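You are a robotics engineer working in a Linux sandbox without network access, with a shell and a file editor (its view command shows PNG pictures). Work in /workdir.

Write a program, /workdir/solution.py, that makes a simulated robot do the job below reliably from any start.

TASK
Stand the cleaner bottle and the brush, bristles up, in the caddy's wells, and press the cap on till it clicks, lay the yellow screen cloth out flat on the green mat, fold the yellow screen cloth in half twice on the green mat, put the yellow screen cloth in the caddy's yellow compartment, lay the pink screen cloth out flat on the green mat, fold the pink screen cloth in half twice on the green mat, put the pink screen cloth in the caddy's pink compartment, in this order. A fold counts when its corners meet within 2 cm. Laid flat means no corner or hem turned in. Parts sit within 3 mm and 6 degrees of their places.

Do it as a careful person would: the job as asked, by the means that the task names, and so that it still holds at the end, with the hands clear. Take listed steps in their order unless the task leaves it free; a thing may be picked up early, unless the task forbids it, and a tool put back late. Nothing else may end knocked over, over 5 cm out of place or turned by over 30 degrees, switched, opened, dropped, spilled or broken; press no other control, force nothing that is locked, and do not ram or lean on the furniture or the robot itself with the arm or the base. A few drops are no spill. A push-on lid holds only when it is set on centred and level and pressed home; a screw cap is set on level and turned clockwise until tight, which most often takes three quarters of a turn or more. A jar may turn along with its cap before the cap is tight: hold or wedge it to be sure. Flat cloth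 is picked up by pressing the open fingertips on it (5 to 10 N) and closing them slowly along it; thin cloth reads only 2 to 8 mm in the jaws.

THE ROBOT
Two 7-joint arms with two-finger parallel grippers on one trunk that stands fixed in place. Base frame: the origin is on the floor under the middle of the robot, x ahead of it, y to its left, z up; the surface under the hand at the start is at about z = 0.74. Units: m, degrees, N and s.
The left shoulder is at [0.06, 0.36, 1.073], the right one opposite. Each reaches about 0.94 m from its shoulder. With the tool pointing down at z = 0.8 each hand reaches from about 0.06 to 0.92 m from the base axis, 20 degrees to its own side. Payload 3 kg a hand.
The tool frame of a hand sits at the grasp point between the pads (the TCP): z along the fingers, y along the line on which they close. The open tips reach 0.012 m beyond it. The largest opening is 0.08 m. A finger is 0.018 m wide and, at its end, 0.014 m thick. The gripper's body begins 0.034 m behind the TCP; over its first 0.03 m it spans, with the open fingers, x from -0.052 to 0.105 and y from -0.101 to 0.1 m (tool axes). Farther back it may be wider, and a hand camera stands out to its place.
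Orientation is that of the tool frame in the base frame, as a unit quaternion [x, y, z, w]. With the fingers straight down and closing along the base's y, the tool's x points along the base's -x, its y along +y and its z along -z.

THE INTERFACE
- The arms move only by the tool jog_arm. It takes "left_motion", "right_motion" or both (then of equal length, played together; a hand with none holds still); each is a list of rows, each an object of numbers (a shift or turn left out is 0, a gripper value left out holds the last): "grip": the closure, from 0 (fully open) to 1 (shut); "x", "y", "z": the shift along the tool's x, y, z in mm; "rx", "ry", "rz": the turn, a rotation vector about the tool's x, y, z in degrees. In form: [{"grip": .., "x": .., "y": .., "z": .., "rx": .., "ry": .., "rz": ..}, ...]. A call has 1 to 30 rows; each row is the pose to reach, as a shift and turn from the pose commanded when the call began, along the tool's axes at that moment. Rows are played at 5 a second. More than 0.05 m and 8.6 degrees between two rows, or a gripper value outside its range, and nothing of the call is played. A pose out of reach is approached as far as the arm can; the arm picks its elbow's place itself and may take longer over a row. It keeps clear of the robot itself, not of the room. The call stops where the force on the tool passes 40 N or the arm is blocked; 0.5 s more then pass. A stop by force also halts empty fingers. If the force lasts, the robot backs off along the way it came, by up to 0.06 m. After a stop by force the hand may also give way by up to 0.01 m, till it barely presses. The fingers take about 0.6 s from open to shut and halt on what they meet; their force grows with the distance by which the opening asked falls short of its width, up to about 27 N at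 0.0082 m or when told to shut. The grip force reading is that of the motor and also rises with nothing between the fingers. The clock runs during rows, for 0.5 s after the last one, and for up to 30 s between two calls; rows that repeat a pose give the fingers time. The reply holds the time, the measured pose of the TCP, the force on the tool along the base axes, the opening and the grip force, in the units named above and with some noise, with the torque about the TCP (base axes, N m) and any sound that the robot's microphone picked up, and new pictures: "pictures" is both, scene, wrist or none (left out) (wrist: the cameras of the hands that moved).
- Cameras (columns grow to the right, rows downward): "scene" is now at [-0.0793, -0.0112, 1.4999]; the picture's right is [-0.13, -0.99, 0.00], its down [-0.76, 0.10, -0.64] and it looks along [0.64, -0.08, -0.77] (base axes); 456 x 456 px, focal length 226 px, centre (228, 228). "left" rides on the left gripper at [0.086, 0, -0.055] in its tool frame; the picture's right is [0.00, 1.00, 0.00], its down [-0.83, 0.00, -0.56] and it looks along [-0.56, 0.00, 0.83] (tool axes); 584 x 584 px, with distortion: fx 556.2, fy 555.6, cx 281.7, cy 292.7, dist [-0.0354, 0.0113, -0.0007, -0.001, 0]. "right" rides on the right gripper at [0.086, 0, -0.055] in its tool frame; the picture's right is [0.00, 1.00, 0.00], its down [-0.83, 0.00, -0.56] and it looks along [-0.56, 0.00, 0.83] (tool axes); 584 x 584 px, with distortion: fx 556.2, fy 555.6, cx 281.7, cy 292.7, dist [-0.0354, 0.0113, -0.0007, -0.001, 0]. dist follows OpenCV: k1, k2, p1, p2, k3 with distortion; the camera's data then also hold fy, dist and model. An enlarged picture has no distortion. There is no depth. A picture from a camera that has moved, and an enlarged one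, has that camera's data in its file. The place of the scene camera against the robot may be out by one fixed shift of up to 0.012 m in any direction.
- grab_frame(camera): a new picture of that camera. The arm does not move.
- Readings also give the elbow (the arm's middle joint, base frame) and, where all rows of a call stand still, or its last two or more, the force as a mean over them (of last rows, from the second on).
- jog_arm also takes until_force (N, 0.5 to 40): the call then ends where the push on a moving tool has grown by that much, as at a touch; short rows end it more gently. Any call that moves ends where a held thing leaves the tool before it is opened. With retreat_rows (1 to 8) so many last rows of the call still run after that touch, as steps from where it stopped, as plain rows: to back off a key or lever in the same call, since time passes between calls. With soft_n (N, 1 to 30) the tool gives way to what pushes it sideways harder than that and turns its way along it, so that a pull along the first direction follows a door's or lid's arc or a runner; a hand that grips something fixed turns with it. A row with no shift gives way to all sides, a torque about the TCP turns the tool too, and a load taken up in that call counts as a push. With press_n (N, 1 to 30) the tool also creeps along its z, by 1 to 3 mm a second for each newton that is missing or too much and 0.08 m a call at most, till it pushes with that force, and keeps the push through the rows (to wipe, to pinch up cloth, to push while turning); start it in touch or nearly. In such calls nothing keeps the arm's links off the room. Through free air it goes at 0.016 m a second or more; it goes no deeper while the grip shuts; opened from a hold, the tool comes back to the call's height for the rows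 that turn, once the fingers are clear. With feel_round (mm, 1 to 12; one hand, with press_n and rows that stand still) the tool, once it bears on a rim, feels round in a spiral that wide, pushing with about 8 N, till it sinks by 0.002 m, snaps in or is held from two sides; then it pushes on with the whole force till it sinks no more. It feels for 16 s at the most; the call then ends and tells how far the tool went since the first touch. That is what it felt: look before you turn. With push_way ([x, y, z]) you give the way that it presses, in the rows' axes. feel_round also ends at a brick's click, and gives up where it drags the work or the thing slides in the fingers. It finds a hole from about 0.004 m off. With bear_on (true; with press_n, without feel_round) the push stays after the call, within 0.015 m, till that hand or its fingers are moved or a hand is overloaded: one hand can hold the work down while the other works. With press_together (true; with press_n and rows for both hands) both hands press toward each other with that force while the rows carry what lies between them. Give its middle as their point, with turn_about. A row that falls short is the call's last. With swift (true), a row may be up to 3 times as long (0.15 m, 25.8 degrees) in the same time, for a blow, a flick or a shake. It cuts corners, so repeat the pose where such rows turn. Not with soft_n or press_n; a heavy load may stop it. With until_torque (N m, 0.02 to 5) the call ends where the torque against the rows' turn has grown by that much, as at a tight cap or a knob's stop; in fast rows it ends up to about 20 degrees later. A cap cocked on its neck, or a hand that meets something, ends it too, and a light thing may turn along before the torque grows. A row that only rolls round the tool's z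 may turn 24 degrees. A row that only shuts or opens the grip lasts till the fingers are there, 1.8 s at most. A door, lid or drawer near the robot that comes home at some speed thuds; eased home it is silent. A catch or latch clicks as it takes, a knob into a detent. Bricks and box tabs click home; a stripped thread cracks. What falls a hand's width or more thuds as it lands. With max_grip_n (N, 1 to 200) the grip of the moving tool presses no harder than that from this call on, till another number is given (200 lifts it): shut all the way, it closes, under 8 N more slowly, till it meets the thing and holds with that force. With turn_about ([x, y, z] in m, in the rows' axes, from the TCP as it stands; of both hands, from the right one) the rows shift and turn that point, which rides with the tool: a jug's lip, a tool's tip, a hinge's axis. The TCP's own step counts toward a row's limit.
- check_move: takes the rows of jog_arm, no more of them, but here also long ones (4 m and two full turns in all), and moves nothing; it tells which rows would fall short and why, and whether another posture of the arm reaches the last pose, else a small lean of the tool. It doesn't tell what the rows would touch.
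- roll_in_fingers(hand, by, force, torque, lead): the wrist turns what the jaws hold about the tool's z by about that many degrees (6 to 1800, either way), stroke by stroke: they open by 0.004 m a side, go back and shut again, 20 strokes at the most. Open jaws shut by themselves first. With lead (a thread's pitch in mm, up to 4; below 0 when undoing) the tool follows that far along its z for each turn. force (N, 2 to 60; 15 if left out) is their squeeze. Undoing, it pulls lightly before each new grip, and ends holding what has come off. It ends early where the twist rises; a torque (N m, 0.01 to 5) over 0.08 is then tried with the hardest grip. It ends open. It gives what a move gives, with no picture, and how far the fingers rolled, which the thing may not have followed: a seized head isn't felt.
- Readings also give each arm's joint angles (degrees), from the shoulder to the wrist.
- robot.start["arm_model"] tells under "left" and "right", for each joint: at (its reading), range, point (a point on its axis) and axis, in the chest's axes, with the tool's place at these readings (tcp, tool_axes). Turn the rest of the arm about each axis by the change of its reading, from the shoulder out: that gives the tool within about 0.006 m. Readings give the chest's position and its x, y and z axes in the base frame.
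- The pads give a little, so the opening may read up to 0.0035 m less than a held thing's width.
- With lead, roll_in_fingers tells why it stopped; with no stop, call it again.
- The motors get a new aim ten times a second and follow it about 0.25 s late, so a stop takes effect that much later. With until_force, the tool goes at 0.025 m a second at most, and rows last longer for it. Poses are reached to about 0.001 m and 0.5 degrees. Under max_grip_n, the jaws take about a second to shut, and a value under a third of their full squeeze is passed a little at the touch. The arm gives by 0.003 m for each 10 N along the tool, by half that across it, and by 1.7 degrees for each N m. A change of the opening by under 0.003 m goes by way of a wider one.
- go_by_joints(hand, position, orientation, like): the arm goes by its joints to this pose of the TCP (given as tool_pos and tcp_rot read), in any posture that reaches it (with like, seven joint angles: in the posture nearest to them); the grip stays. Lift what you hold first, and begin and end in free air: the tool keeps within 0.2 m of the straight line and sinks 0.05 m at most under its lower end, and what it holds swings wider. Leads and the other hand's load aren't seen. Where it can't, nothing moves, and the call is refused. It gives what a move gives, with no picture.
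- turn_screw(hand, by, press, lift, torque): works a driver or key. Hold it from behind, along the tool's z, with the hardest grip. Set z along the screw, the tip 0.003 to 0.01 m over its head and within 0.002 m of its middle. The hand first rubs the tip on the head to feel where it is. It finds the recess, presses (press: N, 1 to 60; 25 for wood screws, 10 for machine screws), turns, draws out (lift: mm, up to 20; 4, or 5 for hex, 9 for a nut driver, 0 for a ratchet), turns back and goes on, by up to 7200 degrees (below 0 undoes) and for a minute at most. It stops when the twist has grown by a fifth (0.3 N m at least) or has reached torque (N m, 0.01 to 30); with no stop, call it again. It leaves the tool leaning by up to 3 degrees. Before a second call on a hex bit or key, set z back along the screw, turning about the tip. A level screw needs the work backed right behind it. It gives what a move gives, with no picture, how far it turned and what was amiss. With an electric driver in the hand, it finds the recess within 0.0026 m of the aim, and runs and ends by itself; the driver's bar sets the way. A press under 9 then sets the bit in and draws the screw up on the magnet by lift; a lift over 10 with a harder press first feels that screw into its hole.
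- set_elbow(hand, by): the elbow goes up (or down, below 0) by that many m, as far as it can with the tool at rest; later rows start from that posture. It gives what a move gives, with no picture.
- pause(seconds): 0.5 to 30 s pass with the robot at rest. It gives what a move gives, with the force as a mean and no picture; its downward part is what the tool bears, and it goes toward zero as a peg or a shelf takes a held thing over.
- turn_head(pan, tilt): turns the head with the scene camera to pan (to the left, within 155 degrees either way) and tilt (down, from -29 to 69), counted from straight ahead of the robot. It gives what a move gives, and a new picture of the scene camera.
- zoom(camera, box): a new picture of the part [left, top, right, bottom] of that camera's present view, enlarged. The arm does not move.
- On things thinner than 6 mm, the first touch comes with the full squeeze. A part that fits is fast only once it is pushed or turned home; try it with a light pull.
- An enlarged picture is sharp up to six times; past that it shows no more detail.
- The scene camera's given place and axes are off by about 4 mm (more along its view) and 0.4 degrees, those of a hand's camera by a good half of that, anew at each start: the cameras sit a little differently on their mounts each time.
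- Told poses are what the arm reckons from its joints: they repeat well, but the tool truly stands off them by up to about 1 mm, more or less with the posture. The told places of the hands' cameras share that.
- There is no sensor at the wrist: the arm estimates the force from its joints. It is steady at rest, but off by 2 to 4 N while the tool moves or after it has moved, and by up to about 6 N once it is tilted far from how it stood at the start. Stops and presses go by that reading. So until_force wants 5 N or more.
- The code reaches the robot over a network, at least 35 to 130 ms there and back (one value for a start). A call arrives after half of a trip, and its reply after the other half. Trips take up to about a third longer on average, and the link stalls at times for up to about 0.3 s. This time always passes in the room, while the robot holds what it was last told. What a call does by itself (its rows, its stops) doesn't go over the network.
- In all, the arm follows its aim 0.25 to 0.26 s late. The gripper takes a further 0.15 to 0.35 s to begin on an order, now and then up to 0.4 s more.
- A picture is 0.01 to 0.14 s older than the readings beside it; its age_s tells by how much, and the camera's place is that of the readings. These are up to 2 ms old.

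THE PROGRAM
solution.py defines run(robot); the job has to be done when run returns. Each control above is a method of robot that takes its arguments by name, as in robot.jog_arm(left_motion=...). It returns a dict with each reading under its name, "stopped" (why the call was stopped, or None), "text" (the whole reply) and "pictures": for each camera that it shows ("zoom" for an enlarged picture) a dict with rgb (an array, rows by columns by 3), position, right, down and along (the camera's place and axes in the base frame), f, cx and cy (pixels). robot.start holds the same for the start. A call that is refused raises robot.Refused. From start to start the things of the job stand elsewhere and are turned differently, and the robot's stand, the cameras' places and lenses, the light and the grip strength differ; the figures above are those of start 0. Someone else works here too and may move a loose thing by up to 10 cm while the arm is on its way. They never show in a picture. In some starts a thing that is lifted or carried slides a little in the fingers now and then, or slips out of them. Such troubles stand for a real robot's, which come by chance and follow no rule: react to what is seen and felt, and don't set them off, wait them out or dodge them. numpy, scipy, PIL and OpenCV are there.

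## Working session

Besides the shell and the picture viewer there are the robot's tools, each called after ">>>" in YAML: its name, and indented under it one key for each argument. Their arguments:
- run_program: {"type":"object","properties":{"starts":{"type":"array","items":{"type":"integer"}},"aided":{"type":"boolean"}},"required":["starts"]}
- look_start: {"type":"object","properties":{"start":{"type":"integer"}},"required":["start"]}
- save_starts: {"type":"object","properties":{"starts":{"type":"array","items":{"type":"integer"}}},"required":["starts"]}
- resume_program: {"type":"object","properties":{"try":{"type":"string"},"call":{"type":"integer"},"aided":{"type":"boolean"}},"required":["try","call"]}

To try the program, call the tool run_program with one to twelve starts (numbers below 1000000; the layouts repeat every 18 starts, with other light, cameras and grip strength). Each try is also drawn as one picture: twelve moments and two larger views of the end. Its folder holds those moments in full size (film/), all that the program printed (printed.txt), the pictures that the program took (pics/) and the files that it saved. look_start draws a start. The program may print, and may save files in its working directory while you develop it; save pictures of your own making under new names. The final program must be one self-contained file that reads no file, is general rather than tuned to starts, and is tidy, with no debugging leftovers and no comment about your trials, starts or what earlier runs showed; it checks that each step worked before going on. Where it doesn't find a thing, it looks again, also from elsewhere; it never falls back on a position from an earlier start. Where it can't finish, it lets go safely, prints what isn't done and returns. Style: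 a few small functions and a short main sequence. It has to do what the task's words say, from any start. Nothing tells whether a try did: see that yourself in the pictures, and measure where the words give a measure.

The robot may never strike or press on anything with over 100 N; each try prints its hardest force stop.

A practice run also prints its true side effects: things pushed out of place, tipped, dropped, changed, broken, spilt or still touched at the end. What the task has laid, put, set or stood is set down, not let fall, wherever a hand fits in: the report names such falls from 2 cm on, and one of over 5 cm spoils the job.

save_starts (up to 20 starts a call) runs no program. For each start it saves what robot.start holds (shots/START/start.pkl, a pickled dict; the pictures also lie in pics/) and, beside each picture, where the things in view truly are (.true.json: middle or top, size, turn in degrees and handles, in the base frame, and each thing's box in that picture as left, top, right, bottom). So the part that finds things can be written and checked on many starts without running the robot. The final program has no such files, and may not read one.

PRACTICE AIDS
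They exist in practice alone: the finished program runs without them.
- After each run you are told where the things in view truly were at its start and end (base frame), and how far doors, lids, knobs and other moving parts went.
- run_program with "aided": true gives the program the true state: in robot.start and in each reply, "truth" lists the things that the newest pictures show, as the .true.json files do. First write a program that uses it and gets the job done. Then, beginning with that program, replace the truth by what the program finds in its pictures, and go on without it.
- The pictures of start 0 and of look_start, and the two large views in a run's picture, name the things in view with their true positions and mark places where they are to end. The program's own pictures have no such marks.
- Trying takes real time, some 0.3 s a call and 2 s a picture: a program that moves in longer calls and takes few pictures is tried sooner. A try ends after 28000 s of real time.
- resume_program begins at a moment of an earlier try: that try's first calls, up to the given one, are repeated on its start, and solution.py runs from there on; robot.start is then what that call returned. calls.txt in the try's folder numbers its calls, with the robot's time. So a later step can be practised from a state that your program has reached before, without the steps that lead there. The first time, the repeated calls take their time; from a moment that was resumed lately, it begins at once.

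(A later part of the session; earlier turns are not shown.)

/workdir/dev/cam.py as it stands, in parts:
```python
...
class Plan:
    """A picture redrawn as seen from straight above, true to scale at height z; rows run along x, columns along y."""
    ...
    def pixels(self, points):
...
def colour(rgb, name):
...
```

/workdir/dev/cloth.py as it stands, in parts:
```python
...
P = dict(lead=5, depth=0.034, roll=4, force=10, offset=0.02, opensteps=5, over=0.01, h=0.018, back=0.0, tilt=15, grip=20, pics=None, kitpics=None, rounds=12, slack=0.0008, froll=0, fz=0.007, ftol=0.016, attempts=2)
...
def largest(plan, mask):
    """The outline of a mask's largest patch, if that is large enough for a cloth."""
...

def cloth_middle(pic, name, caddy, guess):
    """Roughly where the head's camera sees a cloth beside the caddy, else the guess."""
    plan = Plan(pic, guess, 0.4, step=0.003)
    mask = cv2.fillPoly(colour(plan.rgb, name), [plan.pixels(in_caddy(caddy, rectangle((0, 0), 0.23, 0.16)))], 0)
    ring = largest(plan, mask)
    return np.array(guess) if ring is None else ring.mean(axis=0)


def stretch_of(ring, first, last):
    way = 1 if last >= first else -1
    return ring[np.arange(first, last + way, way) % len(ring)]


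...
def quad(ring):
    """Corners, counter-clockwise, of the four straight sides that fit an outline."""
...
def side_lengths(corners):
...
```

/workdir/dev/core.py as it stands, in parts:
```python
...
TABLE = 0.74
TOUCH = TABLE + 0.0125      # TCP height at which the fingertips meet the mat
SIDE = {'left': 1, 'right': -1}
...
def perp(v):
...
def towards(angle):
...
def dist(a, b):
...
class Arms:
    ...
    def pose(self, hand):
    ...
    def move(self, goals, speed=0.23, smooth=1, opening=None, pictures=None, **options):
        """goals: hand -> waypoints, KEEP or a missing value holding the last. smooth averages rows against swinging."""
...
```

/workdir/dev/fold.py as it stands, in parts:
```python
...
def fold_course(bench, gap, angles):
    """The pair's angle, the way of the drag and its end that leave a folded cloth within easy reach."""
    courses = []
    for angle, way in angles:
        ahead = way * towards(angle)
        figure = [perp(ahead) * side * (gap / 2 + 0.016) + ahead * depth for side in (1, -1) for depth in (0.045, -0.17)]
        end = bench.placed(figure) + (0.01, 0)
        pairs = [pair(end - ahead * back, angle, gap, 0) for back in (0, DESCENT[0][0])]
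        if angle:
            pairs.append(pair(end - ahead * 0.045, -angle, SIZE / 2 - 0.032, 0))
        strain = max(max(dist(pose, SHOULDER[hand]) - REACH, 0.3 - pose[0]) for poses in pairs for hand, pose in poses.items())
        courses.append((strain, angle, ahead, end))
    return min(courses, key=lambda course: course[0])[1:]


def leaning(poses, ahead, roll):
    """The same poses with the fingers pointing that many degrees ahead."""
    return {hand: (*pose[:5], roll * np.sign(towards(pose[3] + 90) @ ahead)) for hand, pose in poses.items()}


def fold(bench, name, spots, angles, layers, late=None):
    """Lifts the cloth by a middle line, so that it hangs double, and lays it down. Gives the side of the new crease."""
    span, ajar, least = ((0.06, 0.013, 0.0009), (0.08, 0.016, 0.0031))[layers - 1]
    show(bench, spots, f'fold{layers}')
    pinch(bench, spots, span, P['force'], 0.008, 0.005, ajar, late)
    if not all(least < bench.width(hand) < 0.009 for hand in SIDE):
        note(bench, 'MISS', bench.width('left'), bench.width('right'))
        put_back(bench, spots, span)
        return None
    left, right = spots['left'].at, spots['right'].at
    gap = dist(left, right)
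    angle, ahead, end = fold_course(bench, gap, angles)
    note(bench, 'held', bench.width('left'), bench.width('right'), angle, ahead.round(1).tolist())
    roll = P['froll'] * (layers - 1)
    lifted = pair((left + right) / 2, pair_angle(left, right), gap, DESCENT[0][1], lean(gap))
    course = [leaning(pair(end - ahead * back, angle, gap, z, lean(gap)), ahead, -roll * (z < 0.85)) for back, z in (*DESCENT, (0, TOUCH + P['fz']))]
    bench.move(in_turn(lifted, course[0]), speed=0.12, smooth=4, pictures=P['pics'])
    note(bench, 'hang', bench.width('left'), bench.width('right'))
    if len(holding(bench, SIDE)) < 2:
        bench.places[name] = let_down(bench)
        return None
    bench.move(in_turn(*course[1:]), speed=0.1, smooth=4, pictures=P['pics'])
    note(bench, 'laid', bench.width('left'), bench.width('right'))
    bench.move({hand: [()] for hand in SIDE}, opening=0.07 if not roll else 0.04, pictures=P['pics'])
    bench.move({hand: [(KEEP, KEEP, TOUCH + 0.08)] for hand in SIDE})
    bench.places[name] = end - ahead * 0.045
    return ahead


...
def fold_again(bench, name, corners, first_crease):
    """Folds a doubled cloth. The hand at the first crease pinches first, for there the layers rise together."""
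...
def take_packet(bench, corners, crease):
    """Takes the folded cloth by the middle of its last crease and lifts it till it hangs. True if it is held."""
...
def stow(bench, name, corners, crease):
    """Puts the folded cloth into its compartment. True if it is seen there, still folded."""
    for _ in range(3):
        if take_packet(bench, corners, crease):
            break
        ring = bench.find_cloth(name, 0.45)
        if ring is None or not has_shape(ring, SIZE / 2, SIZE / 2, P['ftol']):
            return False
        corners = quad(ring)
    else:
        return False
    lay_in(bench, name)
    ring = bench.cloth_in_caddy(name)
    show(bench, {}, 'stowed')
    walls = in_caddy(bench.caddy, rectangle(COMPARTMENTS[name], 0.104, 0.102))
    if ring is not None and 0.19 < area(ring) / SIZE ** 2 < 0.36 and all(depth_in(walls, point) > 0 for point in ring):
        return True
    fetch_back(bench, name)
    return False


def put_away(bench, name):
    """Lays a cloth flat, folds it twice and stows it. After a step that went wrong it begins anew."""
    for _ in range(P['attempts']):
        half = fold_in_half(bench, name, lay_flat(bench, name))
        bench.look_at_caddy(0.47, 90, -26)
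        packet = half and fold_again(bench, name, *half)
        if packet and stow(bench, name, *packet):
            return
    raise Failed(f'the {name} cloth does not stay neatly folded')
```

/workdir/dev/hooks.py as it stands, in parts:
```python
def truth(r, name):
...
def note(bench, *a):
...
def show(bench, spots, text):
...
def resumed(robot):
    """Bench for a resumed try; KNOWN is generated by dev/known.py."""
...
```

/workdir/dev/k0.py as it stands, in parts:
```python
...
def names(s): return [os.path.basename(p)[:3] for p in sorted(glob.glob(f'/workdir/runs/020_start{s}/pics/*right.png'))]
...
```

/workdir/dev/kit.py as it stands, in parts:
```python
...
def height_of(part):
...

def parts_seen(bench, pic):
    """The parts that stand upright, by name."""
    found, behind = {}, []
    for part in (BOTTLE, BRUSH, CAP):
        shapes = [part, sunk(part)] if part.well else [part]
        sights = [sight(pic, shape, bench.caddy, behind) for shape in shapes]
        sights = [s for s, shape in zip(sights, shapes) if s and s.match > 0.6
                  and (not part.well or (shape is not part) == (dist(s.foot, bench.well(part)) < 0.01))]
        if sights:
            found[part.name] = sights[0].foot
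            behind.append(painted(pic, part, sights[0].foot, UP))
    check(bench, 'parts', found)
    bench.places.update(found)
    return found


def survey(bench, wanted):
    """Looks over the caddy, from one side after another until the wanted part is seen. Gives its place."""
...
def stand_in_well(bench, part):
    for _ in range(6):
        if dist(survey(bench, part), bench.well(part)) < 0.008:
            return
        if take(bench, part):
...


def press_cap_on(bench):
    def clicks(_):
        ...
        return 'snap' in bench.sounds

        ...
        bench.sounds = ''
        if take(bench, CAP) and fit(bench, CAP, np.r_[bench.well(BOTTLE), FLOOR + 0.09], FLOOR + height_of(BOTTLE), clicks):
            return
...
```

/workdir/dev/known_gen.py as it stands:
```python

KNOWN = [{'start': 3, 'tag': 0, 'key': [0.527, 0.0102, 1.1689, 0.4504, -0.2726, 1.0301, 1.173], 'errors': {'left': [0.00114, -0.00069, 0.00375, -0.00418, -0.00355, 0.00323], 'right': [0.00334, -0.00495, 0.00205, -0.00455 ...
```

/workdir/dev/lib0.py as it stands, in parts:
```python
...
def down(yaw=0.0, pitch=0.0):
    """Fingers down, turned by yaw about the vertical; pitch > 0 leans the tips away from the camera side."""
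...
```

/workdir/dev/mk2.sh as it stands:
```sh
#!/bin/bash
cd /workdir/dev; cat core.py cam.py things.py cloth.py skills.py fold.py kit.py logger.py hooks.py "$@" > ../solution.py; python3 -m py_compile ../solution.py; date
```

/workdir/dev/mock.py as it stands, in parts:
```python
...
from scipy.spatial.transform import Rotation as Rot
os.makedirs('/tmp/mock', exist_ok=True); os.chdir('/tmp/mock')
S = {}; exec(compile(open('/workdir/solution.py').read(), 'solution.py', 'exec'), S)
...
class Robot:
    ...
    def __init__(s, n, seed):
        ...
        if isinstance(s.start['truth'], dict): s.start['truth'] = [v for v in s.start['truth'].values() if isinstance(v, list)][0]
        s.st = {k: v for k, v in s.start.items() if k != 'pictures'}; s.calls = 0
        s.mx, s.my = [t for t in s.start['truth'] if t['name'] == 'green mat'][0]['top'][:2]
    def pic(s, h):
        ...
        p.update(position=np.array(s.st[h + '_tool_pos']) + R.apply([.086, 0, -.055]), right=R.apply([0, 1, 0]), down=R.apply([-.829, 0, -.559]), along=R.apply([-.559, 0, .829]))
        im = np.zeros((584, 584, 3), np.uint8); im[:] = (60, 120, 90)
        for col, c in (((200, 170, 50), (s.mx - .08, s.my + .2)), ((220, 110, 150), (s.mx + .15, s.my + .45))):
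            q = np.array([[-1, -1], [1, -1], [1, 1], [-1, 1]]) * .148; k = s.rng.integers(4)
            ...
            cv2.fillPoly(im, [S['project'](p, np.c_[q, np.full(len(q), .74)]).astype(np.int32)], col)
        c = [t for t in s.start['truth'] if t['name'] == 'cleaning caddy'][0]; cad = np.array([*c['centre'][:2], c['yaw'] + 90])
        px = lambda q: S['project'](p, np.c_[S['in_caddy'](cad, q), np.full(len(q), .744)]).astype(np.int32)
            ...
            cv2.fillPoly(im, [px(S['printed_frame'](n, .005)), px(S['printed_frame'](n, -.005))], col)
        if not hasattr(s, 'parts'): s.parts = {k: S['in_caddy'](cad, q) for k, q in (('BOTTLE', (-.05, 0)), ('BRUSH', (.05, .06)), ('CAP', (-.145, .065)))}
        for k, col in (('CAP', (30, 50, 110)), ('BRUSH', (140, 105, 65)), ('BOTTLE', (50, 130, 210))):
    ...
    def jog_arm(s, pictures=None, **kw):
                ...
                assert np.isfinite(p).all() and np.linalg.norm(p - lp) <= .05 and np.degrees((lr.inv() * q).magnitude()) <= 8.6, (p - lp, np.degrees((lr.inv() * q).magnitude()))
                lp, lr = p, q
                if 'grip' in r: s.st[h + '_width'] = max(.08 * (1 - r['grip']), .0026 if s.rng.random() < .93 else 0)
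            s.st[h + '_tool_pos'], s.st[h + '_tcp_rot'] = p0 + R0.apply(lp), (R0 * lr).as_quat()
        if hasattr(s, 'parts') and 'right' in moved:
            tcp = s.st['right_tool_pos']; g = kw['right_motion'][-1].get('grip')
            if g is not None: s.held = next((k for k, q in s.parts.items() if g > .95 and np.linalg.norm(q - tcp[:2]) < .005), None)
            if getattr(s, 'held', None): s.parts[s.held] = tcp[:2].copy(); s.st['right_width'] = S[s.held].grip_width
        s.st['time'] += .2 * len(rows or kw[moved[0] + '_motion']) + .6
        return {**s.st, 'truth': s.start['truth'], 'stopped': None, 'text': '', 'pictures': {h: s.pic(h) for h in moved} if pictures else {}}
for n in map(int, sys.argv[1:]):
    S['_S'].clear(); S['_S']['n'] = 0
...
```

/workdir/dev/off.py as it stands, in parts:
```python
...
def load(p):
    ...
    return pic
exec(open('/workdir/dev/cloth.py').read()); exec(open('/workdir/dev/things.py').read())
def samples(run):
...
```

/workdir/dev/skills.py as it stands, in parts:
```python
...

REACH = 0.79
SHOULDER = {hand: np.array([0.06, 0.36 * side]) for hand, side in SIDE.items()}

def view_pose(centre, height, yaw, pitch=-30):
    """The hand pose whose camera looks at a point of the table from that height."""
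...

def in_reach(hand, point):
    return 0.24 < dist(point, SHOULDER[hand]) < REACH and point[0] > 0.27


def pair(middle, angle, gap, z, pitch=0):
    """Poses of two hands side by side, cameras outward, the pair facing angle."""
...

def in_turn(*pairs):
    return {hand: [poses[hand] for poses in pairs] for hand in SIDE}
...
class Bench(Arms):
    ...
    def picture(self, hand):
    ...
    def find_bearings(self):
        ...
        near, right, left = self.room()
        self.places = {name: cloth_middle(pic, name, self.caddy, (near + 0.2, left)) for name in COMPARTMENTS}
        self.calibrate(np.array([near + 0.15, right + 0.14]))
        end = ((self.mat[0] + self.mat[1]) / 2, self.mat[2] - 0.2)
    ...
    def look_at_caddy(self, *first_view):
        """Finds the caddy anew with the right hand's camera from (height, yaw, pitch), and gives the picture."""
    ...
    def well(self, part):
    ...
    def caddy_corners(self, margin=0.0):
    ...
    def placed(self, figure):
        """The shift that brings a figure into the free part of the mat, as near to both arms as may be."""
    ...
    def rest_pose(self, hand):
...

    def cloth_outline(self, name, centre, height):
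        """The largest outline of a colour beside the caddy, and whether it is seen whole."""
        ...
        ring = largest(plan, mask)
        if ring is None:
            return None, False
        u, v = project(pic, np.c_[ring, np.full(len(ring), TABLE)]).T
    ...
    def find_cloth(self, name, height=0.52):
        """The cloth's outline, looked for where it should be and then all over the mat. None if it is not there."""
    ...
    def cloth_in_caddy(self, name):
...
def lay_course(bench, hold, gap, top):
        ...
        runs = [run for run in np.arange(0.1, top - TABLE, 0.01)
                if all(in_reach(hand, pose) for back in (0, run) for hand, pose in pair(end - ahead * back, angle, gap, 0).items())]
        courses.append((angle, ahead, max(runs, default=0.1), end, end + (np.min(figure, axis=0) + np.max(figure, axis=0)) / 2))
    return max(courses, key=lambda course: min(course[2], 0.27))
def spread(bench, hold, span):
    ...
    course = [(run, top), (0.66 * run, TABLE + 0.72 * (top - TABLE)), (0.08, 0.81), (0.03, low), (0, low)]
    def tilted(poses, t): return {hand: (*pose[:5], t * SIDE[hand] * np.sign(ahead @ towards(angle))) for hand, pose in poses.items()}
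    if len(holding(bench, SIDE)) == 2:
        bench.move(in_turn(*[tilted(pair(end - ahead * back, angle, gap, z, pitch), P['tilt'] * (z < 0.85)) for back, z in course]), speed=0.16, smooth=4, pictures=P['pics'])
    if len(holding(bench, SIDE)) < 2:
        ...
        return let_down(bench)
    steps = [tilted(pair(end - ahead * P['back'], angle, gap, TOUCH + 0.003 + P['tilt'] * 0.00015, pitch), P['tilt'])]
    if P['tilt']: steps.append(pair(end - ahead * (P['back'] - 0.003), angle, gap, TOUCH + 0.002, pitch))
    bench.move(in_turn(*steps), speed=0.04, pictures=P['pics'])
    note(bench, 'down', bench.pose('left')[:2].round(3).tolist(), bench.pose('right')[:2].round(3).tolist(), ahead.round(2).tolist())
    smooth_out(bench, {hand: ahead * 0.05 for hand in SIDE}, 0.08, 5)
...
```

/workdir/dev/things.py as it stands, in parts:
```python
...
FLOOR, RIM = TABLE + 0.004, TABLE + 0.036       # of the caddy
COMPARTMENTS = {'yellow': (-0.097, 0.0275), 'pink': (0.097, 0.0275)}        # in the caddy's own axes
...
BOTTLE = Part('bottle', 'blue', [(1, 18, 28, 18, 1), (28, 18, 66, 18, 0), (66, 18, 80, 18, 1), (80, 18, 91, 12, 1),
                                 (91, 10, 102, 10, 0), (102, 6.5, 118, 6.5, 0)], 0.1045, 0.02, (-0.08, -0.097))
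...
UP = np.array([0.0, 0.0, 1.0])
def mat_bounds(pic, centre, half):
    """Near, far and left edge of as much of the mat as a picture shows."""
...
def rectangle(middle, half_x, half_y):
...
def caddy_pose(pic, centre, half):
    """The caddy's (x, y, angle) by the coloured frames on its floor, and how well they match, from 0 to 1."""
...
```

```bash
cd /workdir; python3 - <<'E'
p='dev/fold.py'; s=open(p).read()
a=s.index("def leaning("); b=s.index("def fold(bench")
lean=s[a:b]; s=s[:a]+s[b:]
s=s.replace("""        bench.look_at_caddy(0.47, 90, -26)
        packet =""","""        packet =""")
s=s.replace('''True if it is seen there, still folded."""
''','''True if it is seen there, still folded."""
    bench.look_at_caddy(0.47, 90, -26)
''')
open(p,'w').write(s)
p='dev/skills.py'; s=open(p).read()
s=s.replace("def in_turn(", lean+"def in_turn(")
s=s.replace("""    def tilted(poses, t): return {hand: (*pose[:5], t * SIDE[hand] * np.sign(ahead @ towards(angle))) for hand, pose in poses.items()}
""","")
s=s.replace("tilted(pair(end - ahead * back, angle, gap, z, pitch), P['tilt'] * (z < 0.85))","leaning(pair(end - ahead * back, angle, gap, z, pitch), ahead, P['tilt'] * (z < 0.85))")
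a=s.index("    steps = [tilted("); b=s.index("    note(bench, 'down'")
s=s[:a]+"""    bench.move(in_turn(leaning(pair(end, angle, gap, TOUCH + 0.005, pitch), ahead, P['tilt']),
                       pair(end + ahead * 0.003, angle, gap, TOUCH + 0.002, pitch)), speed=0.04, pictures=P['pics'])
"""+s[b:]
open(p,'w').write(s)
p='dev/kit.py'; s=open(p).read()
s=s.replace("np.r_[bench.well(BOTTLE), FLOOR + 0.09], FLOOR + height_of(BOTTLE), clicks)","bench.places['bottle'] + UP * 0.09, FLOOR + height_of(BOTTLE), clicks)")
open(p,'w').write(s)

# mock: reach assertion, simple cloth state machine
p='dev/mock.py'; s=open(p).read()
a=s.index("        for col, c in (((200"); b=s.index("        c = [t for t in s.start['truth']")
s=s[:a]+"""        B = S['_B'][0] if S['_B'] else None
        for nm, col, c in (('yellow', (200, 170, 50), (s.mx - .08, s.my + .3)), ('pink', (220, 110, 150), (s.mx + .15, s.my + .48))):
            q = np.array([[-1, -1], [1, -1], [1, 1], [-1, 1]]) * .1475; k = s.rng.integers(4); a = s.rng.normal() * .2
            st, arg = S['_F'].get(nm, (0, 0))
            if B and nm in B.places and (nm == 'yellow' or 'yellow' in S['_IN']): c = B.places[nm]
            if st == 0 and nm == 'pink' and 'yellow' not in S['_IN']: q = q * .4
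            elif st == 0:
                if k == 1: q = np.array([q[0], q[1], q[2], q[2] * .6 + q[3] * .4])
                if k == 2: q = q * s.rng.uniform(.3, 1, (4, 2))
                if k == 3: q = q[:3]
            elif st == 1: q = q * (.5, 1); a = arg
            elif st == 2: q = q * .5; a = arg
            if nm in S['_IN']: late.append((col, q, S['in_caddy'](B.caddy, S['COMPARTMENTS'][nm]), np.radians(B.caddy[2]))); continue
            q = q @ np.array([[np.cos(a), np.sin(a)], [-np.sin(a), np.cos(a)]]) + c
            cv2.fillPoly(im, [S['project'](p, np.c_[q, np.full(len(q), .74)]).astype(np.int32)], col)
"""+s[b:]
s=s.replace("        im = np.zeros((584","        late = []; im = np.zeros((584")
s=s.replace("        if not hasattr(s, 'parts'): s.parts","""        for col, q, c, a in late:
            q = q @ np.array([[np.cos(a), np.sin(a)], [-np.sin(a), np.cos(a)]]) + c
            cv2.fillPoly(im, [S['project'](p, np.c_[q, np.full(len(q), .745)]).astype(np.int32)], col)
        if not hasattr(s, 'parts'): s.parts""")
s=s.replace(".0026 if s.rng.random() < .93 else 0)",".004 if s.rng.random() < .97 else 0)")
s=s.replace("                lp, lr = p, q\n","""                lp, lr = p, q
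                P_, R_ = p0 + R0.apply(p), R0 * q
                w = P_ - R_.apply([0, 0, .25]) - np.array([.06, .36 * S['SIDE'][h], 1.073]); d = np.linalg.norm(w)
                f = sys._getframe(1); names = []
                while f: names.append(f.f_code.co_name); f = f.f_back
                fn = [n for n in names if n not in ('call', 'play', 'move')][0]
                if d > s.worst.get((fn, h), (0,))[0]: s.worst[fn, h] = (round(d, 3), P_.round(2).tolist())
""")
s=s.replace("s.calls = 0","s.calls = 0; s.worst = {}")
s=s.replace("'stopped': None, 'text': ''","'stopped': None, 'heard': 'snap' if 'feel_round' in kw else None, 'text': ''")
a=s.index("for n in map(int")
s=s[:a]+"""S['_B'] = []; S['_F'] = {}; S['_IN'] = set()
_init = S['Bench'].__init__
def init(self, r): _init(self, r); S['_B'][:] = [self]
S['Bench'].__init__ = init
_fold = S['fold']
def fold(bench, name, spots, angles, layers, late=None):
    a = _fold(bench, name, spots, angles, layers, late)
    if a is not None: S['_F'][name] = (layers, np.arctan2(a[1], a[0]))
    return a
S['fold'] = fold
_lay = S['lay_in']
def lay_in(bench, name): _lay(bench, name); S['_IN'].add(name)
S['lay_in'] = lay_in
for n in map(int, sys.argv[1:]):
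    S['_S'].clear(); S['_S']['n'] = 0; S['_F'].clear(); S['_IN'].clear(); S['_B'].clear()
    r = Robot(n, n); S['run'](r); print(n, 'calls', r.calls, 'time', round(r.st['time']), {k: v for k, v in r.worst.items() if v[0] > .795})
"""
open(p,'w').write(s)
E
cat > dev/v0.py <<'E'

def vary(robot):
    pass
E
dev/mk2.sh main.py v0.py; (python3 dev/mock.py 0 1 2 3 4 5 6 7 8 > /tmp/m1.txt 2>&1 &  sed 's#/tmp/mock#/tmp/mock2#g' dev/mock.py > /tmp/mock_b.py; python3 /tmp/mock_b.py 9 10 11 12 13 14 15 16 17 > /tmp/m2.txt 2>&1; wait); cat /tmp/m1.txt /tmp/m2.txt | cut -c1-420
```

```text
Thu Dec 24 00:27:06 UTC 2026
[ WARN:0@6.240] global loadsave.cpp:1063 imwrite_ Unsupported depth image for selected encoder is fallbacked to CV_8U.
Stopped: the yellow cloth does not come to lie flat. Not done: folding the yellow cloth and putting it away; folding the pink cloth and putting it away
0 calls 158 time 358 {('cloth_outline', 'left'): (np.float64(0.895), [0.67, -0.09, 1.17]), ('pinch', 'left'): (np.float64(0.874), [0.67, -0.08, 1.14]), ('spread', 'left'): (np.float64(0.83), [0.79, 0.05, 1.1]), ('spread', 'right'): (np.float64(0.817), [0.79, -0.09, 1.1]), ('drag_out', 'left'): (np.float64(0.836), [0.53, -0.24, 1.16])}
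1 calls 120 time 276 {('spread', 'left'): (np.float64(0.796), [0.77, 0.15, 1.1]), ('spread', 'right'): (np.float64(0.84), [0.78, -0.02, 1.1])}
Stopped: the brush does not go into its well. Not done: standing the brush in its well; pressing the cap on; folding the yellow cloth and putting it away; folding the pink cloth and putting it away
2 calls 32 time 73 {}
Stopped: the pink cloth does not come to lie flat. Not done: folding the pink cloth and putting it away
3 calls 245 time 564 {('spread', 'left'): (np.float64(0.819), [0.79, 0.1, 1.1]), ('spread', 'right'): (np.float64(0.838), [0.77, -0.01, 1.1])}
Stopped: the yellow cloth does not come to lie flat. Not done: folding the yellow cloth and putting it away; folding the pink cloth and putting it away
4 calls 158 time 356 {('cloth_outline', 'left'): (np.float64(0.796), [0.56, -0.05, 1.17]), ('spread', 'left'): (np.float64(0.828), [0.78, 0.06, 1.1]), ('spread', 'right'): (np.float64(0.819), [0.78, -0.09, 1.1])}
Stopped: no part of the cloth can be reached. Not done: folding the yellow cloth and putting it away; folding the pink cloth and putting it away
5 calls 36 time 68 {}
6 calls 185 time 428 {('cloth_outline', 'left'): (np.float64(0.829), [0.6, -0.06, 1.17]), ('pinch', 'left'): (np.float64(0.807), [0.61, -0.04, 1.13]), ('spread', 'left'): (np.float64(0.798), [0.8, 0.17, 1.04]), ('spread', 'right'): (np.float64(0.817), [0.8, -0.1, 1.04]), ('drag_out', 'left'): (np.float64(0.825), [0.82, 0.31, 1.14])}
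7 calls 166 time 382 {('spread', 'right'): (np.float64(0.81), [0.77, -0.03, 1.04])}
Stopped: the brush does not go into its well. Not done: standing the brush in its well; pressing the cap on; folding the yellow cloth and putting it away; folding the pink cloth and putting it away
8 calls 32 time 71 {}
[ WARN:0@3.084] global loadsave.cpp:1063 imwrite_ Unsupported depth image for selected encoder is fallbacked to CV_8U.
9 calls 163 time 375 {}
10 calls 174 time 401 {('spread', 'right'): (np.float64(0.816), [0.74, 0.03, 1.04])}
11 calls 199 time 468 {('spread', 'left'): (np.float64(0.814), [0.8, 0.17, 1.1]), ('spread', 'right'): (np.float64(0.859), [0.8, -0.02, 1.1])}
12 calls 149 time 339 {('cloth_outline', 'left'): (np.float64(0.805), [0.62, -0.0, 1.17]), ('spread', 'right'): (np.float64(0.849), [0.77, 0.0, 1.1]), ('drag_out', 'left'): (np.float64(0.797), [0.79, 0.44, 1.14])}
Stopped: the yellow cloth does not come to lie flat. Not done: folding the yellow cloth and putting it away; folding the pink cloth and putting it away
13 calls 223 time 503 {('calibrate', 'right'): (np.float64(0.797), [0.73, 0.04, 0.98]), ('cloth_outline', 'left'): (np.float64(0.816), [0.69, 0.07, 1.17]), ('spread', 'right'): (np.float64(0.826), [0.77, -0.0, 1.04])}
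14 calls 194 time 448 {}
Stopped: the yellow cloth does not come to lie flat. Not done: folding the yellow cloth and putting it away; folding the pink cloth and putting it away
15 calls 161 time 367 {('spread', 'right'): (np.float64(0.85), [0.75, 0.05, 1.1])}
16 calls 221 time 508 {('spread', 'right'): (np.float64(0.839), [0.75, 0.03, 1.1]), ('drag_out', 'left'): (np.float64(0.801), [0.8, 0.41, 1.13])}
17 calls 172 time 402 {('cloth_outline', 'left'): (np.float64(0.8), [0.74, 0.2, 1.17]), ('spread', 'left'): (np.float64(0.831), [0.78, 0.05, 1.1]), ('spread', 'right'): (np.float64(0.817), [0.78, -0.1, 1.1])}
```

```bash
cd /workdir; python3 - <<'E'
import pickle,numpy as np
s=pickle.load(open('shots/0/start.pkl','rb'))
m=s['arm_model']['right']
print(m)
E
cat > /tmp/n.py <<'E'
import json,sys
for l in open(sys.argv[1]):
    d=json.loads(l)
    if 'note' in d: print(d['n'],d['note'][:200])
E
python3 dev/mock.py 2 >/dev/null 2>&1; python3 /tmp/n.py /tmp/mock/log.jsonl | head -20;  python3 dev/mock.py 5 >/dev/null 2>&1; python3 /tmp/n.py /tmp/mock/log.jsonl | tail -7
```

```text
{'at': [-8.54, -8.18, 0.42, 133.9, 0.07, 54.28, -8.09], 'range': [[-164.0, 164.0], [-99.0, 99.0], [-164.0, 164.0], [6.0, 174.0], [-164.0, 164.0], [-33.0, 179.0], [-209.0, 119.0]], 'point': [[0.06, -0.36, 0.0], [0.06, -0.36, 0.0], [0.0156, -0.3533, 0.3128], [0.0964, -0.3649, 0.3245], [0.4527, -0.4159, 0.1673], [0.4527, -0.4159, 0.1673], [0.5398, -0.4284, 0.0603]], 'axis': [[0.0, 0.0, 1.0], [0.1486, 0.9889, 0.0], [-0.1407, 0.0211, 0.9898], [0.1413, 0.99, -0.001], [0.8036, -0.1154, -0.5838], [0.142, 0.9899, -0.0001], [0.0, -0.0001, -1.0]], 'slides': [False, False, False, False, False, False, False], 'tcp': [0.5398, -0.4284, -0.0397], 'tool_axes': [[-1.0, 0.0013, 0.0], [0.0013, 1.0, -0.0001], [0.0, -0.0001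, -1.0]]}
4 DONE finding the mat and the  13
4 errors {'left': [-9e-05, 0.0003, 0.00036, -0.00066, -0.00087, 0.00109], 'right': [0.00021, -0.00092, -0.00028, 0.00117, 0.00016, -0.00179]}
4 mat [0.412, 0.905, 0.423]
5 parts bottle [-0.9, -2.3] z0.744 t0 brush [-0.6, -1.9] z0.744 t0 cap [-0.2, -2.5] z0.744 t0
6 parts bottle [-0.7, -2.0] z0.744 t0 brush [-0.6, -1.6] z0.744 t0 cap [0.0, -2.0] z0.744 t0
10 lowered -0.003 None
13 parts bottle [-12.4, -105.0] z0.744 t0 brush [-0.8, -2.0] z0.744 t0 cap [-0.1, -2.3] z0.744 t0
13 DONE standing the bottle in i 28
14 parts bottle [-12.2, -104.9] z0.744 t0 brush [-0.6, -2.0] z0.744 t0 cap [-0.1, -2.8] z0.744 t0
15 parts brush [-0.4, -1.6] z0.744 t0
19 lowered -0.003 None
22 parts bottle [-12.4, -104.8] z0.744 t0 brush [4.7, -168.1] z0.744 t0 cap [-0.0, -2.7] z0.744 t0
23 parts bottle [-10.6, -104.4] z0.744 t0 cap [1.5, -1.6] z0.744 t0
24 parts bottle [-12.5, -104.8] z0.744 t0 brush [4.7, -168.1] z0.744 t0 cap [0.0, -2.5] z0.744 t0
25 parts bottle [-10.6, -104.5] z0.744 t0 cap [1.4, -1.5] z0.744 t0
26 parts bottle [-12.4, -104.7] z0.744 t0 brush [4.9, -168.2] z0.744 t0 cap [-0.3, -2.3] z0.744 t0
27 parts bottle [-10.5, -104.4] z0.744 t0 cap [1.4, -1.5] z0.744 t0
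28 parts bottle [-12.5, -104.7] z0.744 t0 brush [4.7, -168.0] z0.744 t0 cap [-0.1, -2.6] z0.744 t0
29 parts bottle [-10.7, -104.4] z0.744 t0 cap [1.4, -1.6] z0.744 t0
30 parts bottle [-12.5, -104.8] z0.744 t0 brush [4.8, -168.1] z0.744 t0 cap [0.1, -2.5] z0.744 t0
31 DONE pressing the cap on 60
32 shape 0 pink 0.27 [50, 114, 158, 169, 188, 211] [118, 118, 117, 117] 1
32 seen 0 pink 0.27 a0.16 m1 [[0.734, 0.305, 0.741], [0.77, 0.413, 0.742], [0.782, 0.453, 0.769], [0.899, 0.278, 0.767]] [0.11800000071525574, 0.11800000071525574, 0.11699999868869781, 0.1169999986886978
32 act 0 aside
35 shape 1 yellow 0.21 [83, 90, 97, 110, 172, 200] [165, 154, 258, 186] 12
35 seen 1 yellow 0.21 a0.39 m12 [[0.529, 0.288, 0.741], [0.577, 0.364, 0.741], [0.634, 0.458, 0.741], [0.671, 0.385, 0.753]] [0.16500000655651093, 0.15399999916553497, 0.257999986410141, 0.18600000441074
35 act 1 end
```

```bash
cd /workdir; python3 /tmp/n.py /tmp/mock/log.jsonl | head -4; python3 - <<'E'
import sys; sys.argv=['x']
exec(open('/workdir/dev/off.py').read())
import pickle
for n in range(18):
    s=pickle.load(open(f'/workdir/shots/{n}/start.pkl','rb')); pic=s['pictures']['scene']
    mat=mat_bounds(pic,(0.65,0),0.75); cad,m=caddy_pose(pic,(0.65,-0.15),0.5)
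    T=json.load(open(glob.glob(f'/workdir/shots/{n}/**/*scene.true.json',recursive=True)[0]))
    if isinstance(T,dict): T=[v for v in T.values() if isinstance(v,list)][0]
    near=max(mat[0]+.02,.38); left=mat[2]-.16
    o=[]
    for nm in ('yellow','pink'):
        t=[t for t in T if t['name']==nm+' screen cloth']
        o.append(((cloth_middle(pic,nm,cad,(near+.2,left))-t[0]['centre'][:2])*1000).round().tolist() if t else None)
    t=[t for t in T if t['name']=='green mat'][0]['top']
    print(n,((mat-(t[0]-.25,t[0]+.25,t[1]+.585))*1000).round().tolist(),round(m,2),o)
E
```

```text
4 DONE finding the mat and the  13
4 errors {'left': [0.00054, -0.00062, 6e-05, 0.00041, 0.00065, 0.00025], 'right': [0.00034, -0.00045, -2e-05, 0.00019, 0.00048, -0.00069]}
4 mat [0.478, 0.972, 0.5]
5 parts bottle [-0.8, -0.2] z0.744 t0 brush [-0.6, -1.2] z0.744 t0 cap [-0.1, 0.4] z0.744 t0
0 [5.0, 13.0, 0.0] 0.55 [[24.0, 15.0], [-6.0, 45.0]]
1 [1.0, -2.0, 0.0] 0.63 [[17.0, 19.0], [23.0, 37.0]]
2 [5.0, -2.0, 13.0] 0.64 [[24.0, 26.0], [-2.0, 30.0]]
3 [6.0, 1.0, 0.0] 0.59 [[21.0, 18.0], [26.0, 23.0]]
4 [1.0, -4.0, -7.0] 0.63 [[22.0, 9.0], [26.0, 14.0]]
5 [21.0, 16.0, -10.0] 0.35 [[275.0, 295.0], [9.0, 54.0]]
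6 [1.0, -7.0, -2.0] 0.62 [[23.0, 17.0], [21.0, 24.0]]
7 [11.0, 6.0, 0.0] 0.67 [[22.0, 20.0], [17.0, 20.0]]
8 [20.0, 15.0, -5.0] 0.51 [[38.0, 12.0], [49.0, 18.0]]
9 [-2.0, -12.0, 0.0] 0.53 [[12.0, 17.0], [14.0, 24.0]]
10 [1.0, -9.0, 3.0] 0.67 [[17.0, 21.0], [11.0, 23.0]]
11 [3.0, 1.0, -10.0] 0.64 [[19.0, 8.0], [19.0, 16.0]]
12 [8.0, 11.0, 0.0] 0.59 [[24.0, 16.0], [7.0, 3.0]]
13 [11.0, 8.0, 10.0] 0.49 [[24.0, 28.0], [38.0, 40.0]]
14 [8.0, -2.0, -12.0] 0.77 [[22.0, 7.0], [34.0, 5.0]]
15 [5.0, -7.0, -12.0] 0.57 [[21.0, 10.0], [-16.0, -7.0]]
16 [8.0, -2.0, -5.0] 0.53 [[25.0, 16.0], [23.0, 23.0]]
17 [3.0, -5.0, -0.0] 0.58 [[17.0, 18.0], [24.0, 26.0]]
```

```bash
cd /workdir; python3 - <<'E'
import sys; sys.argv=['x']
exec(open('/workdir/dev/off.py').read())
import pickle
ims=[]
for n in (5,0,8,13,15,11):
    s=pickle.load(open(f'/workdir/shots/{n}/start.pkl','rb')); pic=s['pictures']['scene']
    im=pic['rgb'].copy(); m=colour(im,'yellow'); im2=im.copy()
    cv2.drawContours(im2,cv2.findContours(m,cv2.RETR_EXTERNAL,cv2.CHAIN_APPROX_NONE)[0],-1,(255,0,0),1)
    ims.append(im2[...,::-1])
cv2.imwrite('view/a.png',np.vstack([np.hstack(ims[:3]),np.hstack(ims[3:])]))
E
```

```text
(no output)
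```

View /workdir/view/a.png

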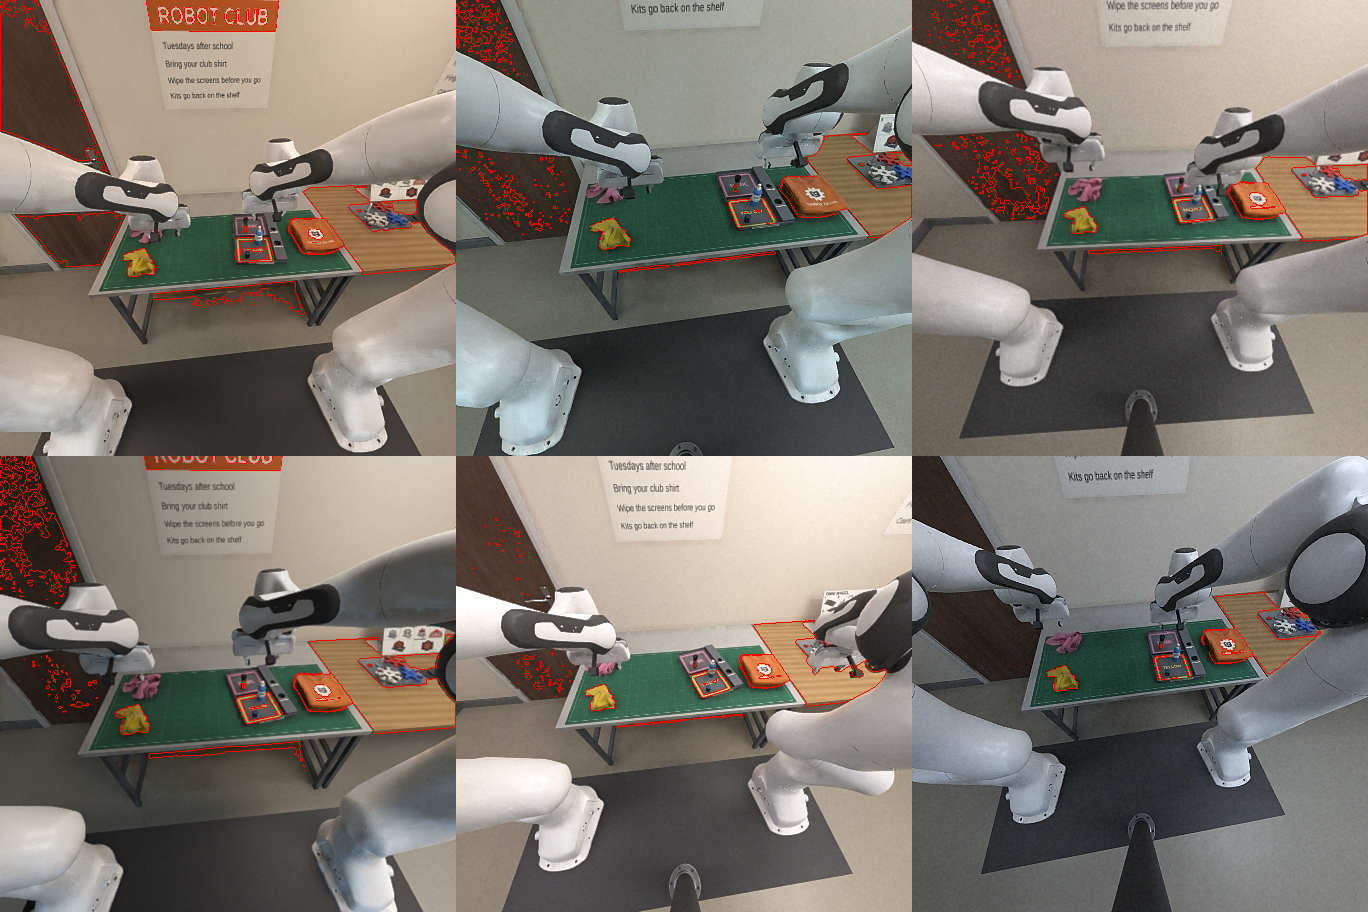

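```bash
cd /workdir; python3 - <<'E'
p='dev/cloth.py'; s=open(p).read()
a=s.index("def cloth_middle("); b=s.index("def stretch_of(")
s=s[:a]+s[b:]
open(p,'w').write(s)
p='dev/skills.py'; s=open(p).read()
s=s.replace("""        self.places = {name: cloth_middle(pic, name, self.caddy, (near + 0.2, left)) for name in COMPARTMENTS}
""","""        for name in COMPARTMENTS:
            ring = self.outline_in(pic, name, (near + 0.2, left))
            self.places[name] = np.array([near + 0.2, left]) if ring is None else ring.mean(axis=0)
""")
a=s.index("    def cloth_outline("); b=s.index("        if ring is None:\n            return None, False")
s=s[:a]+'''    def outline_in(self, pic, name, centre):
        """The largest outline of a colour on the mat to the left of the caddy."""
        self.plan = plan = Plan(pic, centre, 0.36, TABLE + 0.002)
        bounds = [(self.mat[0] - 0.03, self.caddy[1]), (self.mat[1] + 0.1, self.mat[2] + 0.03)]
        within = cv2.rectangle(np.zeros(plan.rgb.shape[:2], np.uint8), *plan.pixels(bounds).tolist(), 1, -1)
        cv2.fillPoly(within, [plan.pixels(self.caddy_corners(-0.005))], 0)
        return largest(plan, cv2.morphologyEx(colour(plan.rgb, name), cv2.MORPH_CLOSE, np.ones((3, 3), np.uint8)) & within)

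    def cloth_outline(self, name, centre, height):
        """The cloth's outline as the left hand's camera sees it from above, and whether it is seen whole."""
        self.move({'left': [view_pose(centre - np.array([0, 0.1 * height]), height, -90)], 'right': [self.rest_pose('right')]},
                  opening=0.08, pictures='wrist')
        pic = self.picture('left')
        ring = self.outline_in(pic, name, centre)
'''+s[b:]
s=s.replace("REACH = 0.79\n","")
s=s.replace('''def in_reach(hand, point):
    return 0.24 < dist(point, SHOULDER[hand]) < REACH and point[0] > 0.27
''','''def strain(hand, place):
    """By how much a place, on the table if it has no height, lies beyond the reach of a hand that points down."""
    away, z = dist(place, SHOULDER[hand]), place[2] if len(place) > 2 else TOUCH
    return max(np.hypot(away - 0.088, z - 0.866) - 0.711, 0.24 - away, 0.27 - place[0])


def in_reach(hand, place):
    return strain(hand, place) < 0
''')
s=s.replace("if all(in_reach(hand, pose) for back in (0, run) for hand, pose in pair(end - ahead * back, angle, gap, 0).items())]",
"if all(in_reach(hand, pose) for hand, pose in pair(end - ahead * run, angle, gap, top).items())]")
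s=s.replace("""        courses.append((angle, ahead, max(runs, default=0.1), end,""","""        runs *= all(in_reach(hand, pose) for hand, pose in pair(end, angle, gap, TOUCH).items())
        courses.append((angle, ahead, max(runs, default=0.1), end,""")
open(p,'w').write(s)
p='dev/fold.py'; s=open(p).read()
s=s.replace("pair(end - ahead * back, angle, gap, 0) for back","pair(end - ahead * back, angle, gap, TOUCH) for back").replace("SIZE / 2 - 0.032, 0))","SIZE / 2 - 0.032, TOUCH))")
s=s.replace("""        strain = max(max(dist(pose, SHOULDER[hand]) - REACH, 0.3 - pose[0]) for poses in pairs for hand, pose in poses.items())
        courses.append((strain, angle, ahead, end))""","""        courses.append((max(strain(hand, pose) for poses in pairs for hand, pose in poses.items()), angle, ahead, end))""")
open(p,'w').write(s)
p='dev/kit.py'; s=open(p).read()
s=s.replace("(shape is not part) == (dist(s.foot, bench.well(part)) < 0.01))]","(shape is not part) == in_well(bench, part, s.foot))]")
s=s.replace("if dist(survey(bench, part), bench.well(part)) < 0.008:","if in_well(bench, part, survey(bench, part)):")
s=s.replace("def parts_seen(","""def in_well(bench, part, place):
    return dist(place, bench.well(part)) < 0.012


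def parts_seen(""")
open(p,'w').write(s)
p='dev/mock.py'; s=open(p).read()
s=s.replace("w = P_ - R_.apply([0, 0, .25]) - np.array([.06, .36 * S['SIDE'][h], 1.073]); d = np.linalg.norm(w)",
"w = P_ - R_.apply([0, 0, .207]) - np.array([.06, .36 * S['SIDE'][h], 1.073]); z_ = R_.apply([0, 0, 1]); d = float(np.hypot(np.linalg.norm(w - z_ * (w @ z_)) - .088, w @ z_))")
s=s.replace("v[0] > .795","v[0] > .713").replace("a = s.rng.normal() * .2","a = s.rng.normal() * .06")
open(p,'w').write(s)
E
cat > dev/mockall.sh <<'E'
cd /workdir; sed 's#/tmp/mock#/tmp/mock2#g' dev/mock.py > /tmp/mock_b.py
python3 dev/mock.py 0 1 2 3 4 5 6 7 8 > /tmp/m1.txt 2>&1 & python3 /tmp/mock_b.py 9 10 11 12 13 14 15 16 17 > /tmp/m2.txt 2>&1; wait; cat /tmp/m1.txt /tmp/m2.txt | grep -v WARN | cut -c1-330
E
dev/mk2.sh main.py v0.py; bash dev/mockall.sh
```

```text
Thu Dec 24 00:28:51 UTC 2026
0 calls 139 time 331 {('cloth_outline', 'left'): (0.742, [0.63, -0.07, 1.1]), ('pinch', 'left'): (0.725, [0.63, -0.06, 1.08]), ('drag_out', 'left'): (0.744, [0.83, 0.21, 1.14])}
1 calls 153 time 353 {}
2 calls 194 time 451 {('cloth_outline', 'left'): (0.751, [0.61, -0.07, 1.17]), ('pinch', 'left'): (0.723, [0.63, -0.05, 1.13]), ('spread', 'right'): (0.716, [0.8, -0.1, 1.04])}
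3 calls 177 time 408 {}
4 calls 163 time 376 {('cloth_outline', 'left'): (0.727, [0.57, -0.07, 1.17]), ('spread', 'right'): (0.714, [0.75, -0.05, 1.1])}
Stopped: the yellow cloth does not come to lie flat. Not done: folding the yellow cloth and putting it away; folding the pink cloth and putting it away
5 calls 232 time 523 {('cloth_outline', 'left'): (0.74, [0.7, 0.05, 1.17]), ('spread', 'right'): (0.717, [0.61, 0.22, 0.96])}
6 calls 260 time 601 {('cloth_outline', 'left'): (0.755, [0.61, -0.08, 1.17]), ('pinch', 'left'): (0.727, [0.62, -0.06, 1.13])}
7 calls 166 time 381 {('slide', 'right'): (0.714, [0.69, 0.12, 0.76]), ('spread', 'right'): (0.714, [0.76, -0.03, 1.04])}
8 calls 133 time 310 {('cloth_outline', 'left'): (0.741, [0.63, -0.04, 1.17]), ('pinch', 'left'): (0.714, [0.65, -0.03, 1.07]), ('slide', 'right'): (0.733, [0.77, 0.03, 0.76]), ('spread', 'right'): (0.718, [0.78, -0.09, 1.1]), ('smooth_out', 'right'): (0.729, [0.77, 0.03, 0.8])}
Stopped: the brush is not to be seen standing. Not done: standing the brush in its well; pressing the cap on; folding the yellow cloth and putting it away; folding the pink cloth and putting it away
9 calls 26 time 53 {}
10 calls 196 time 449 {}
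11 calls 216 time 496 {}
12 calls 155 time 358 {('spread', 'right'): (0.72, [0.75, -0.01, 1.1])}
Stopped: the yellow cloth does not come to lie flat. Not done: folding the yellow cloth and putting it away; folding the pink cloth and putting it away
13 calls 215 time 484 {('cloth_outline', 'left'): (0.72, [0.69, 0.07, 1.17]), ('spread', 'right'): (0.721, [0.62, 0.21, 0.98])}
14 calls 163 time 374 {}
15 calls 153 time 357 {('spread', 'right'): (0.721, [0.72, 0.03, 1.1]), ('drag_out', 'left'): (0.732, [0.83, 0.36, 1.13])}
16 calls 155 time 357 {('spread', 'right'): (0.726, [0.53, 0.3, 0.96])}
17 calls 142 time 327 {}
```

```bash
cd /workdir; for n in 5 13; do python3 dev/mock.py $n >/dev/null 2>&1; python3 /tmp/n.py /tmp/mock/log.jsonl | grep -v "seen\|parts" | cut -c1-150 | sed -n '8,200p' | grep -A7 -m1 fold1; done
```

```text
97 act 7 fold1
101 held 0.004 0.004 -45 [0.7, -0.7]
102 hang 0.004 0.004
103 laid 0.004 0.004
106 shape 8 yellow 0.21 [83, 90, 97, 110, 172, 200] [146, 293, 146, 293] 2
107 act 8 
107 shape 9 yellow 0.21 [83, 90, 97, 110, 172, 200] [146, 293, 146, 294] 2
107 act 9 c2.9
77 act 5 fold1
81 held 0.004 0.004 -45 [0.7, -0.7]
82 hang 0.004 0.004
83 laid 0.004 0.004
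86 shape 6 yellow 0.21 [83, 90, 97, 110, 172, 200] [146, 293, 146, 293] 2
87 act 6 
87 shape 7 yellow 0.21 [83, 90, 97, 110, 172, 200] [146, 293, 146, 293] 2
87 act 7 c2.9
```

```bash
cd /workdir; python3 - <<'E'
p='dev/fold.py'; s=open(p).read()
s=s.replace("""        figure = [perp(ahead) * side * (gap / 2 + 0.016) + ahead * depth for side in (1, -1) for depth in (0.045, -0.17)]
        end = bench.placed(figure) + (0.01, 0)
""","""        depths = (0.03, -0.19 if ahead[1] > 0.1 else -0.13)
        end = bench.placed([ahead * 0.08] + [perp(ahead) * side * (gap / 2 + 0.016) + ahead * depth
                                             for side in (1, -1) for depth in depths])
""")
open(p,'w').write(s)
p='dev/skills.py'; s=open(p).read()
s=s.replace("for hand, pose in pair(end, angle, gap, TOUCH).items())","for hand, pose in pair(end + ahead * 0.04, angle, gap, TOUCH).items())")
open(p,'w').write(s)
E
cat > dev/h3.py <<'E'

def run(robot):
    robot, bench, start, tag = resumed(robot)
    P.update(VAR)
    P['pics'] = 'wrist'
    bench.places['yellow'] = np.array([0.57, 0.1])
    ring = bench.find_cloth('yellow', 0.45)
    packet = fold_again(bench, 'yellow', quad(ring), towards(-45))
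    t = truth(bench.robot.last_truth, 'yellow screen cloth'); K = np.array(t['own_corners'])
    print(VAR, sorted(round(1000 * np.linalg.norm(K[i] - K[j])) for i, j in combinations(range(4), 2)), (K * 1000 - (0, 0, 740)).round().tolist(), packet and (side_lengths(packet[0]) * 1000).round().tolist())
    show(bench, {}, 'end')
    if packet and VAR.get('stow'):
        take_packet(bench, *packet); lay_in(bench, 'pink'); bench.cloth_in_caddy('yellow'); show(bench, {}, 'end')
        t = truth(bench.robot.last_truth, 'yellow screen cloth'); K = np.array(t['own_corners'])
        print(sorted(round(1000 * np.linalg.norm(K[i] - K[j])) for i, j in combinations(range(4), 2)), (K * 1000 - (0, 0, 740)).round().tolist())
E
cat > dev/var.sh <<'E'
#!/bin/bash
# var.sh "dict(...)" experiment.py
cd /workdir/dev; echo "
VAR = $1" > var_gen.py; ./mk2.sh known_gen.py var_gen.py $2
E
chmod +x dev/var.sh
dev/mk2.sh main.py v0.py; python3 dev/mock.py 5 13 2>&1 | cut -c1-300; python3 dev/known.py 032:3:57; dev/var.sh "dict(stow=1)" h3.py
```

```text
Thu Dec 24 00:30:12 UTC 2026
[ WARN:0@4.057] global loadsave.cpp:1063 imwrite_ Unsupported depth image for selected encoder is fallbacked to CV_8U.
5 calls 261 time 610 {('cloth_outline', 'left'): (0.732, [0.64, -0.01, 1.17]), ('spread', 'right'): (0.717, [0.61, 0.22, 0.96])}
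13 calls 156 time 360 {('spread', 'right'): (0.721, [0.62, 0.21, 0.98])}
runs/032_start3 57 144.0
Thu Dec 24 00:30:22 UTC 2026
```

```bash
cd /workdir; python3 - <<'E'
p='dev/h3.py'; s=open(p).read()
s=s.replace("take_packet(bench, *packet); lay_in(bench, 'pink'); bench.cloth_in_caddy('yellow'); show(bench, {}, 'end')",
"take_packet(bench, *packet); real, bench.caddy = bench.caddy, np.array([0.52, 0.0, 0]); lay_in(bench, 'pink'); bench.caddy = real\n        bench.places['yellow'] = np.array([0.62, 0.03]); print((quad(bench.find_cloth('yellow', 0.45)) * 1000).round().tolist()); show(bench, {}, 'end')")
open(p,'w').write(s)
E
dev/var.sh "dict(stow=1)" h3.py
```

```text
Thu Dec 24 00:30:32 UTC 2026
```

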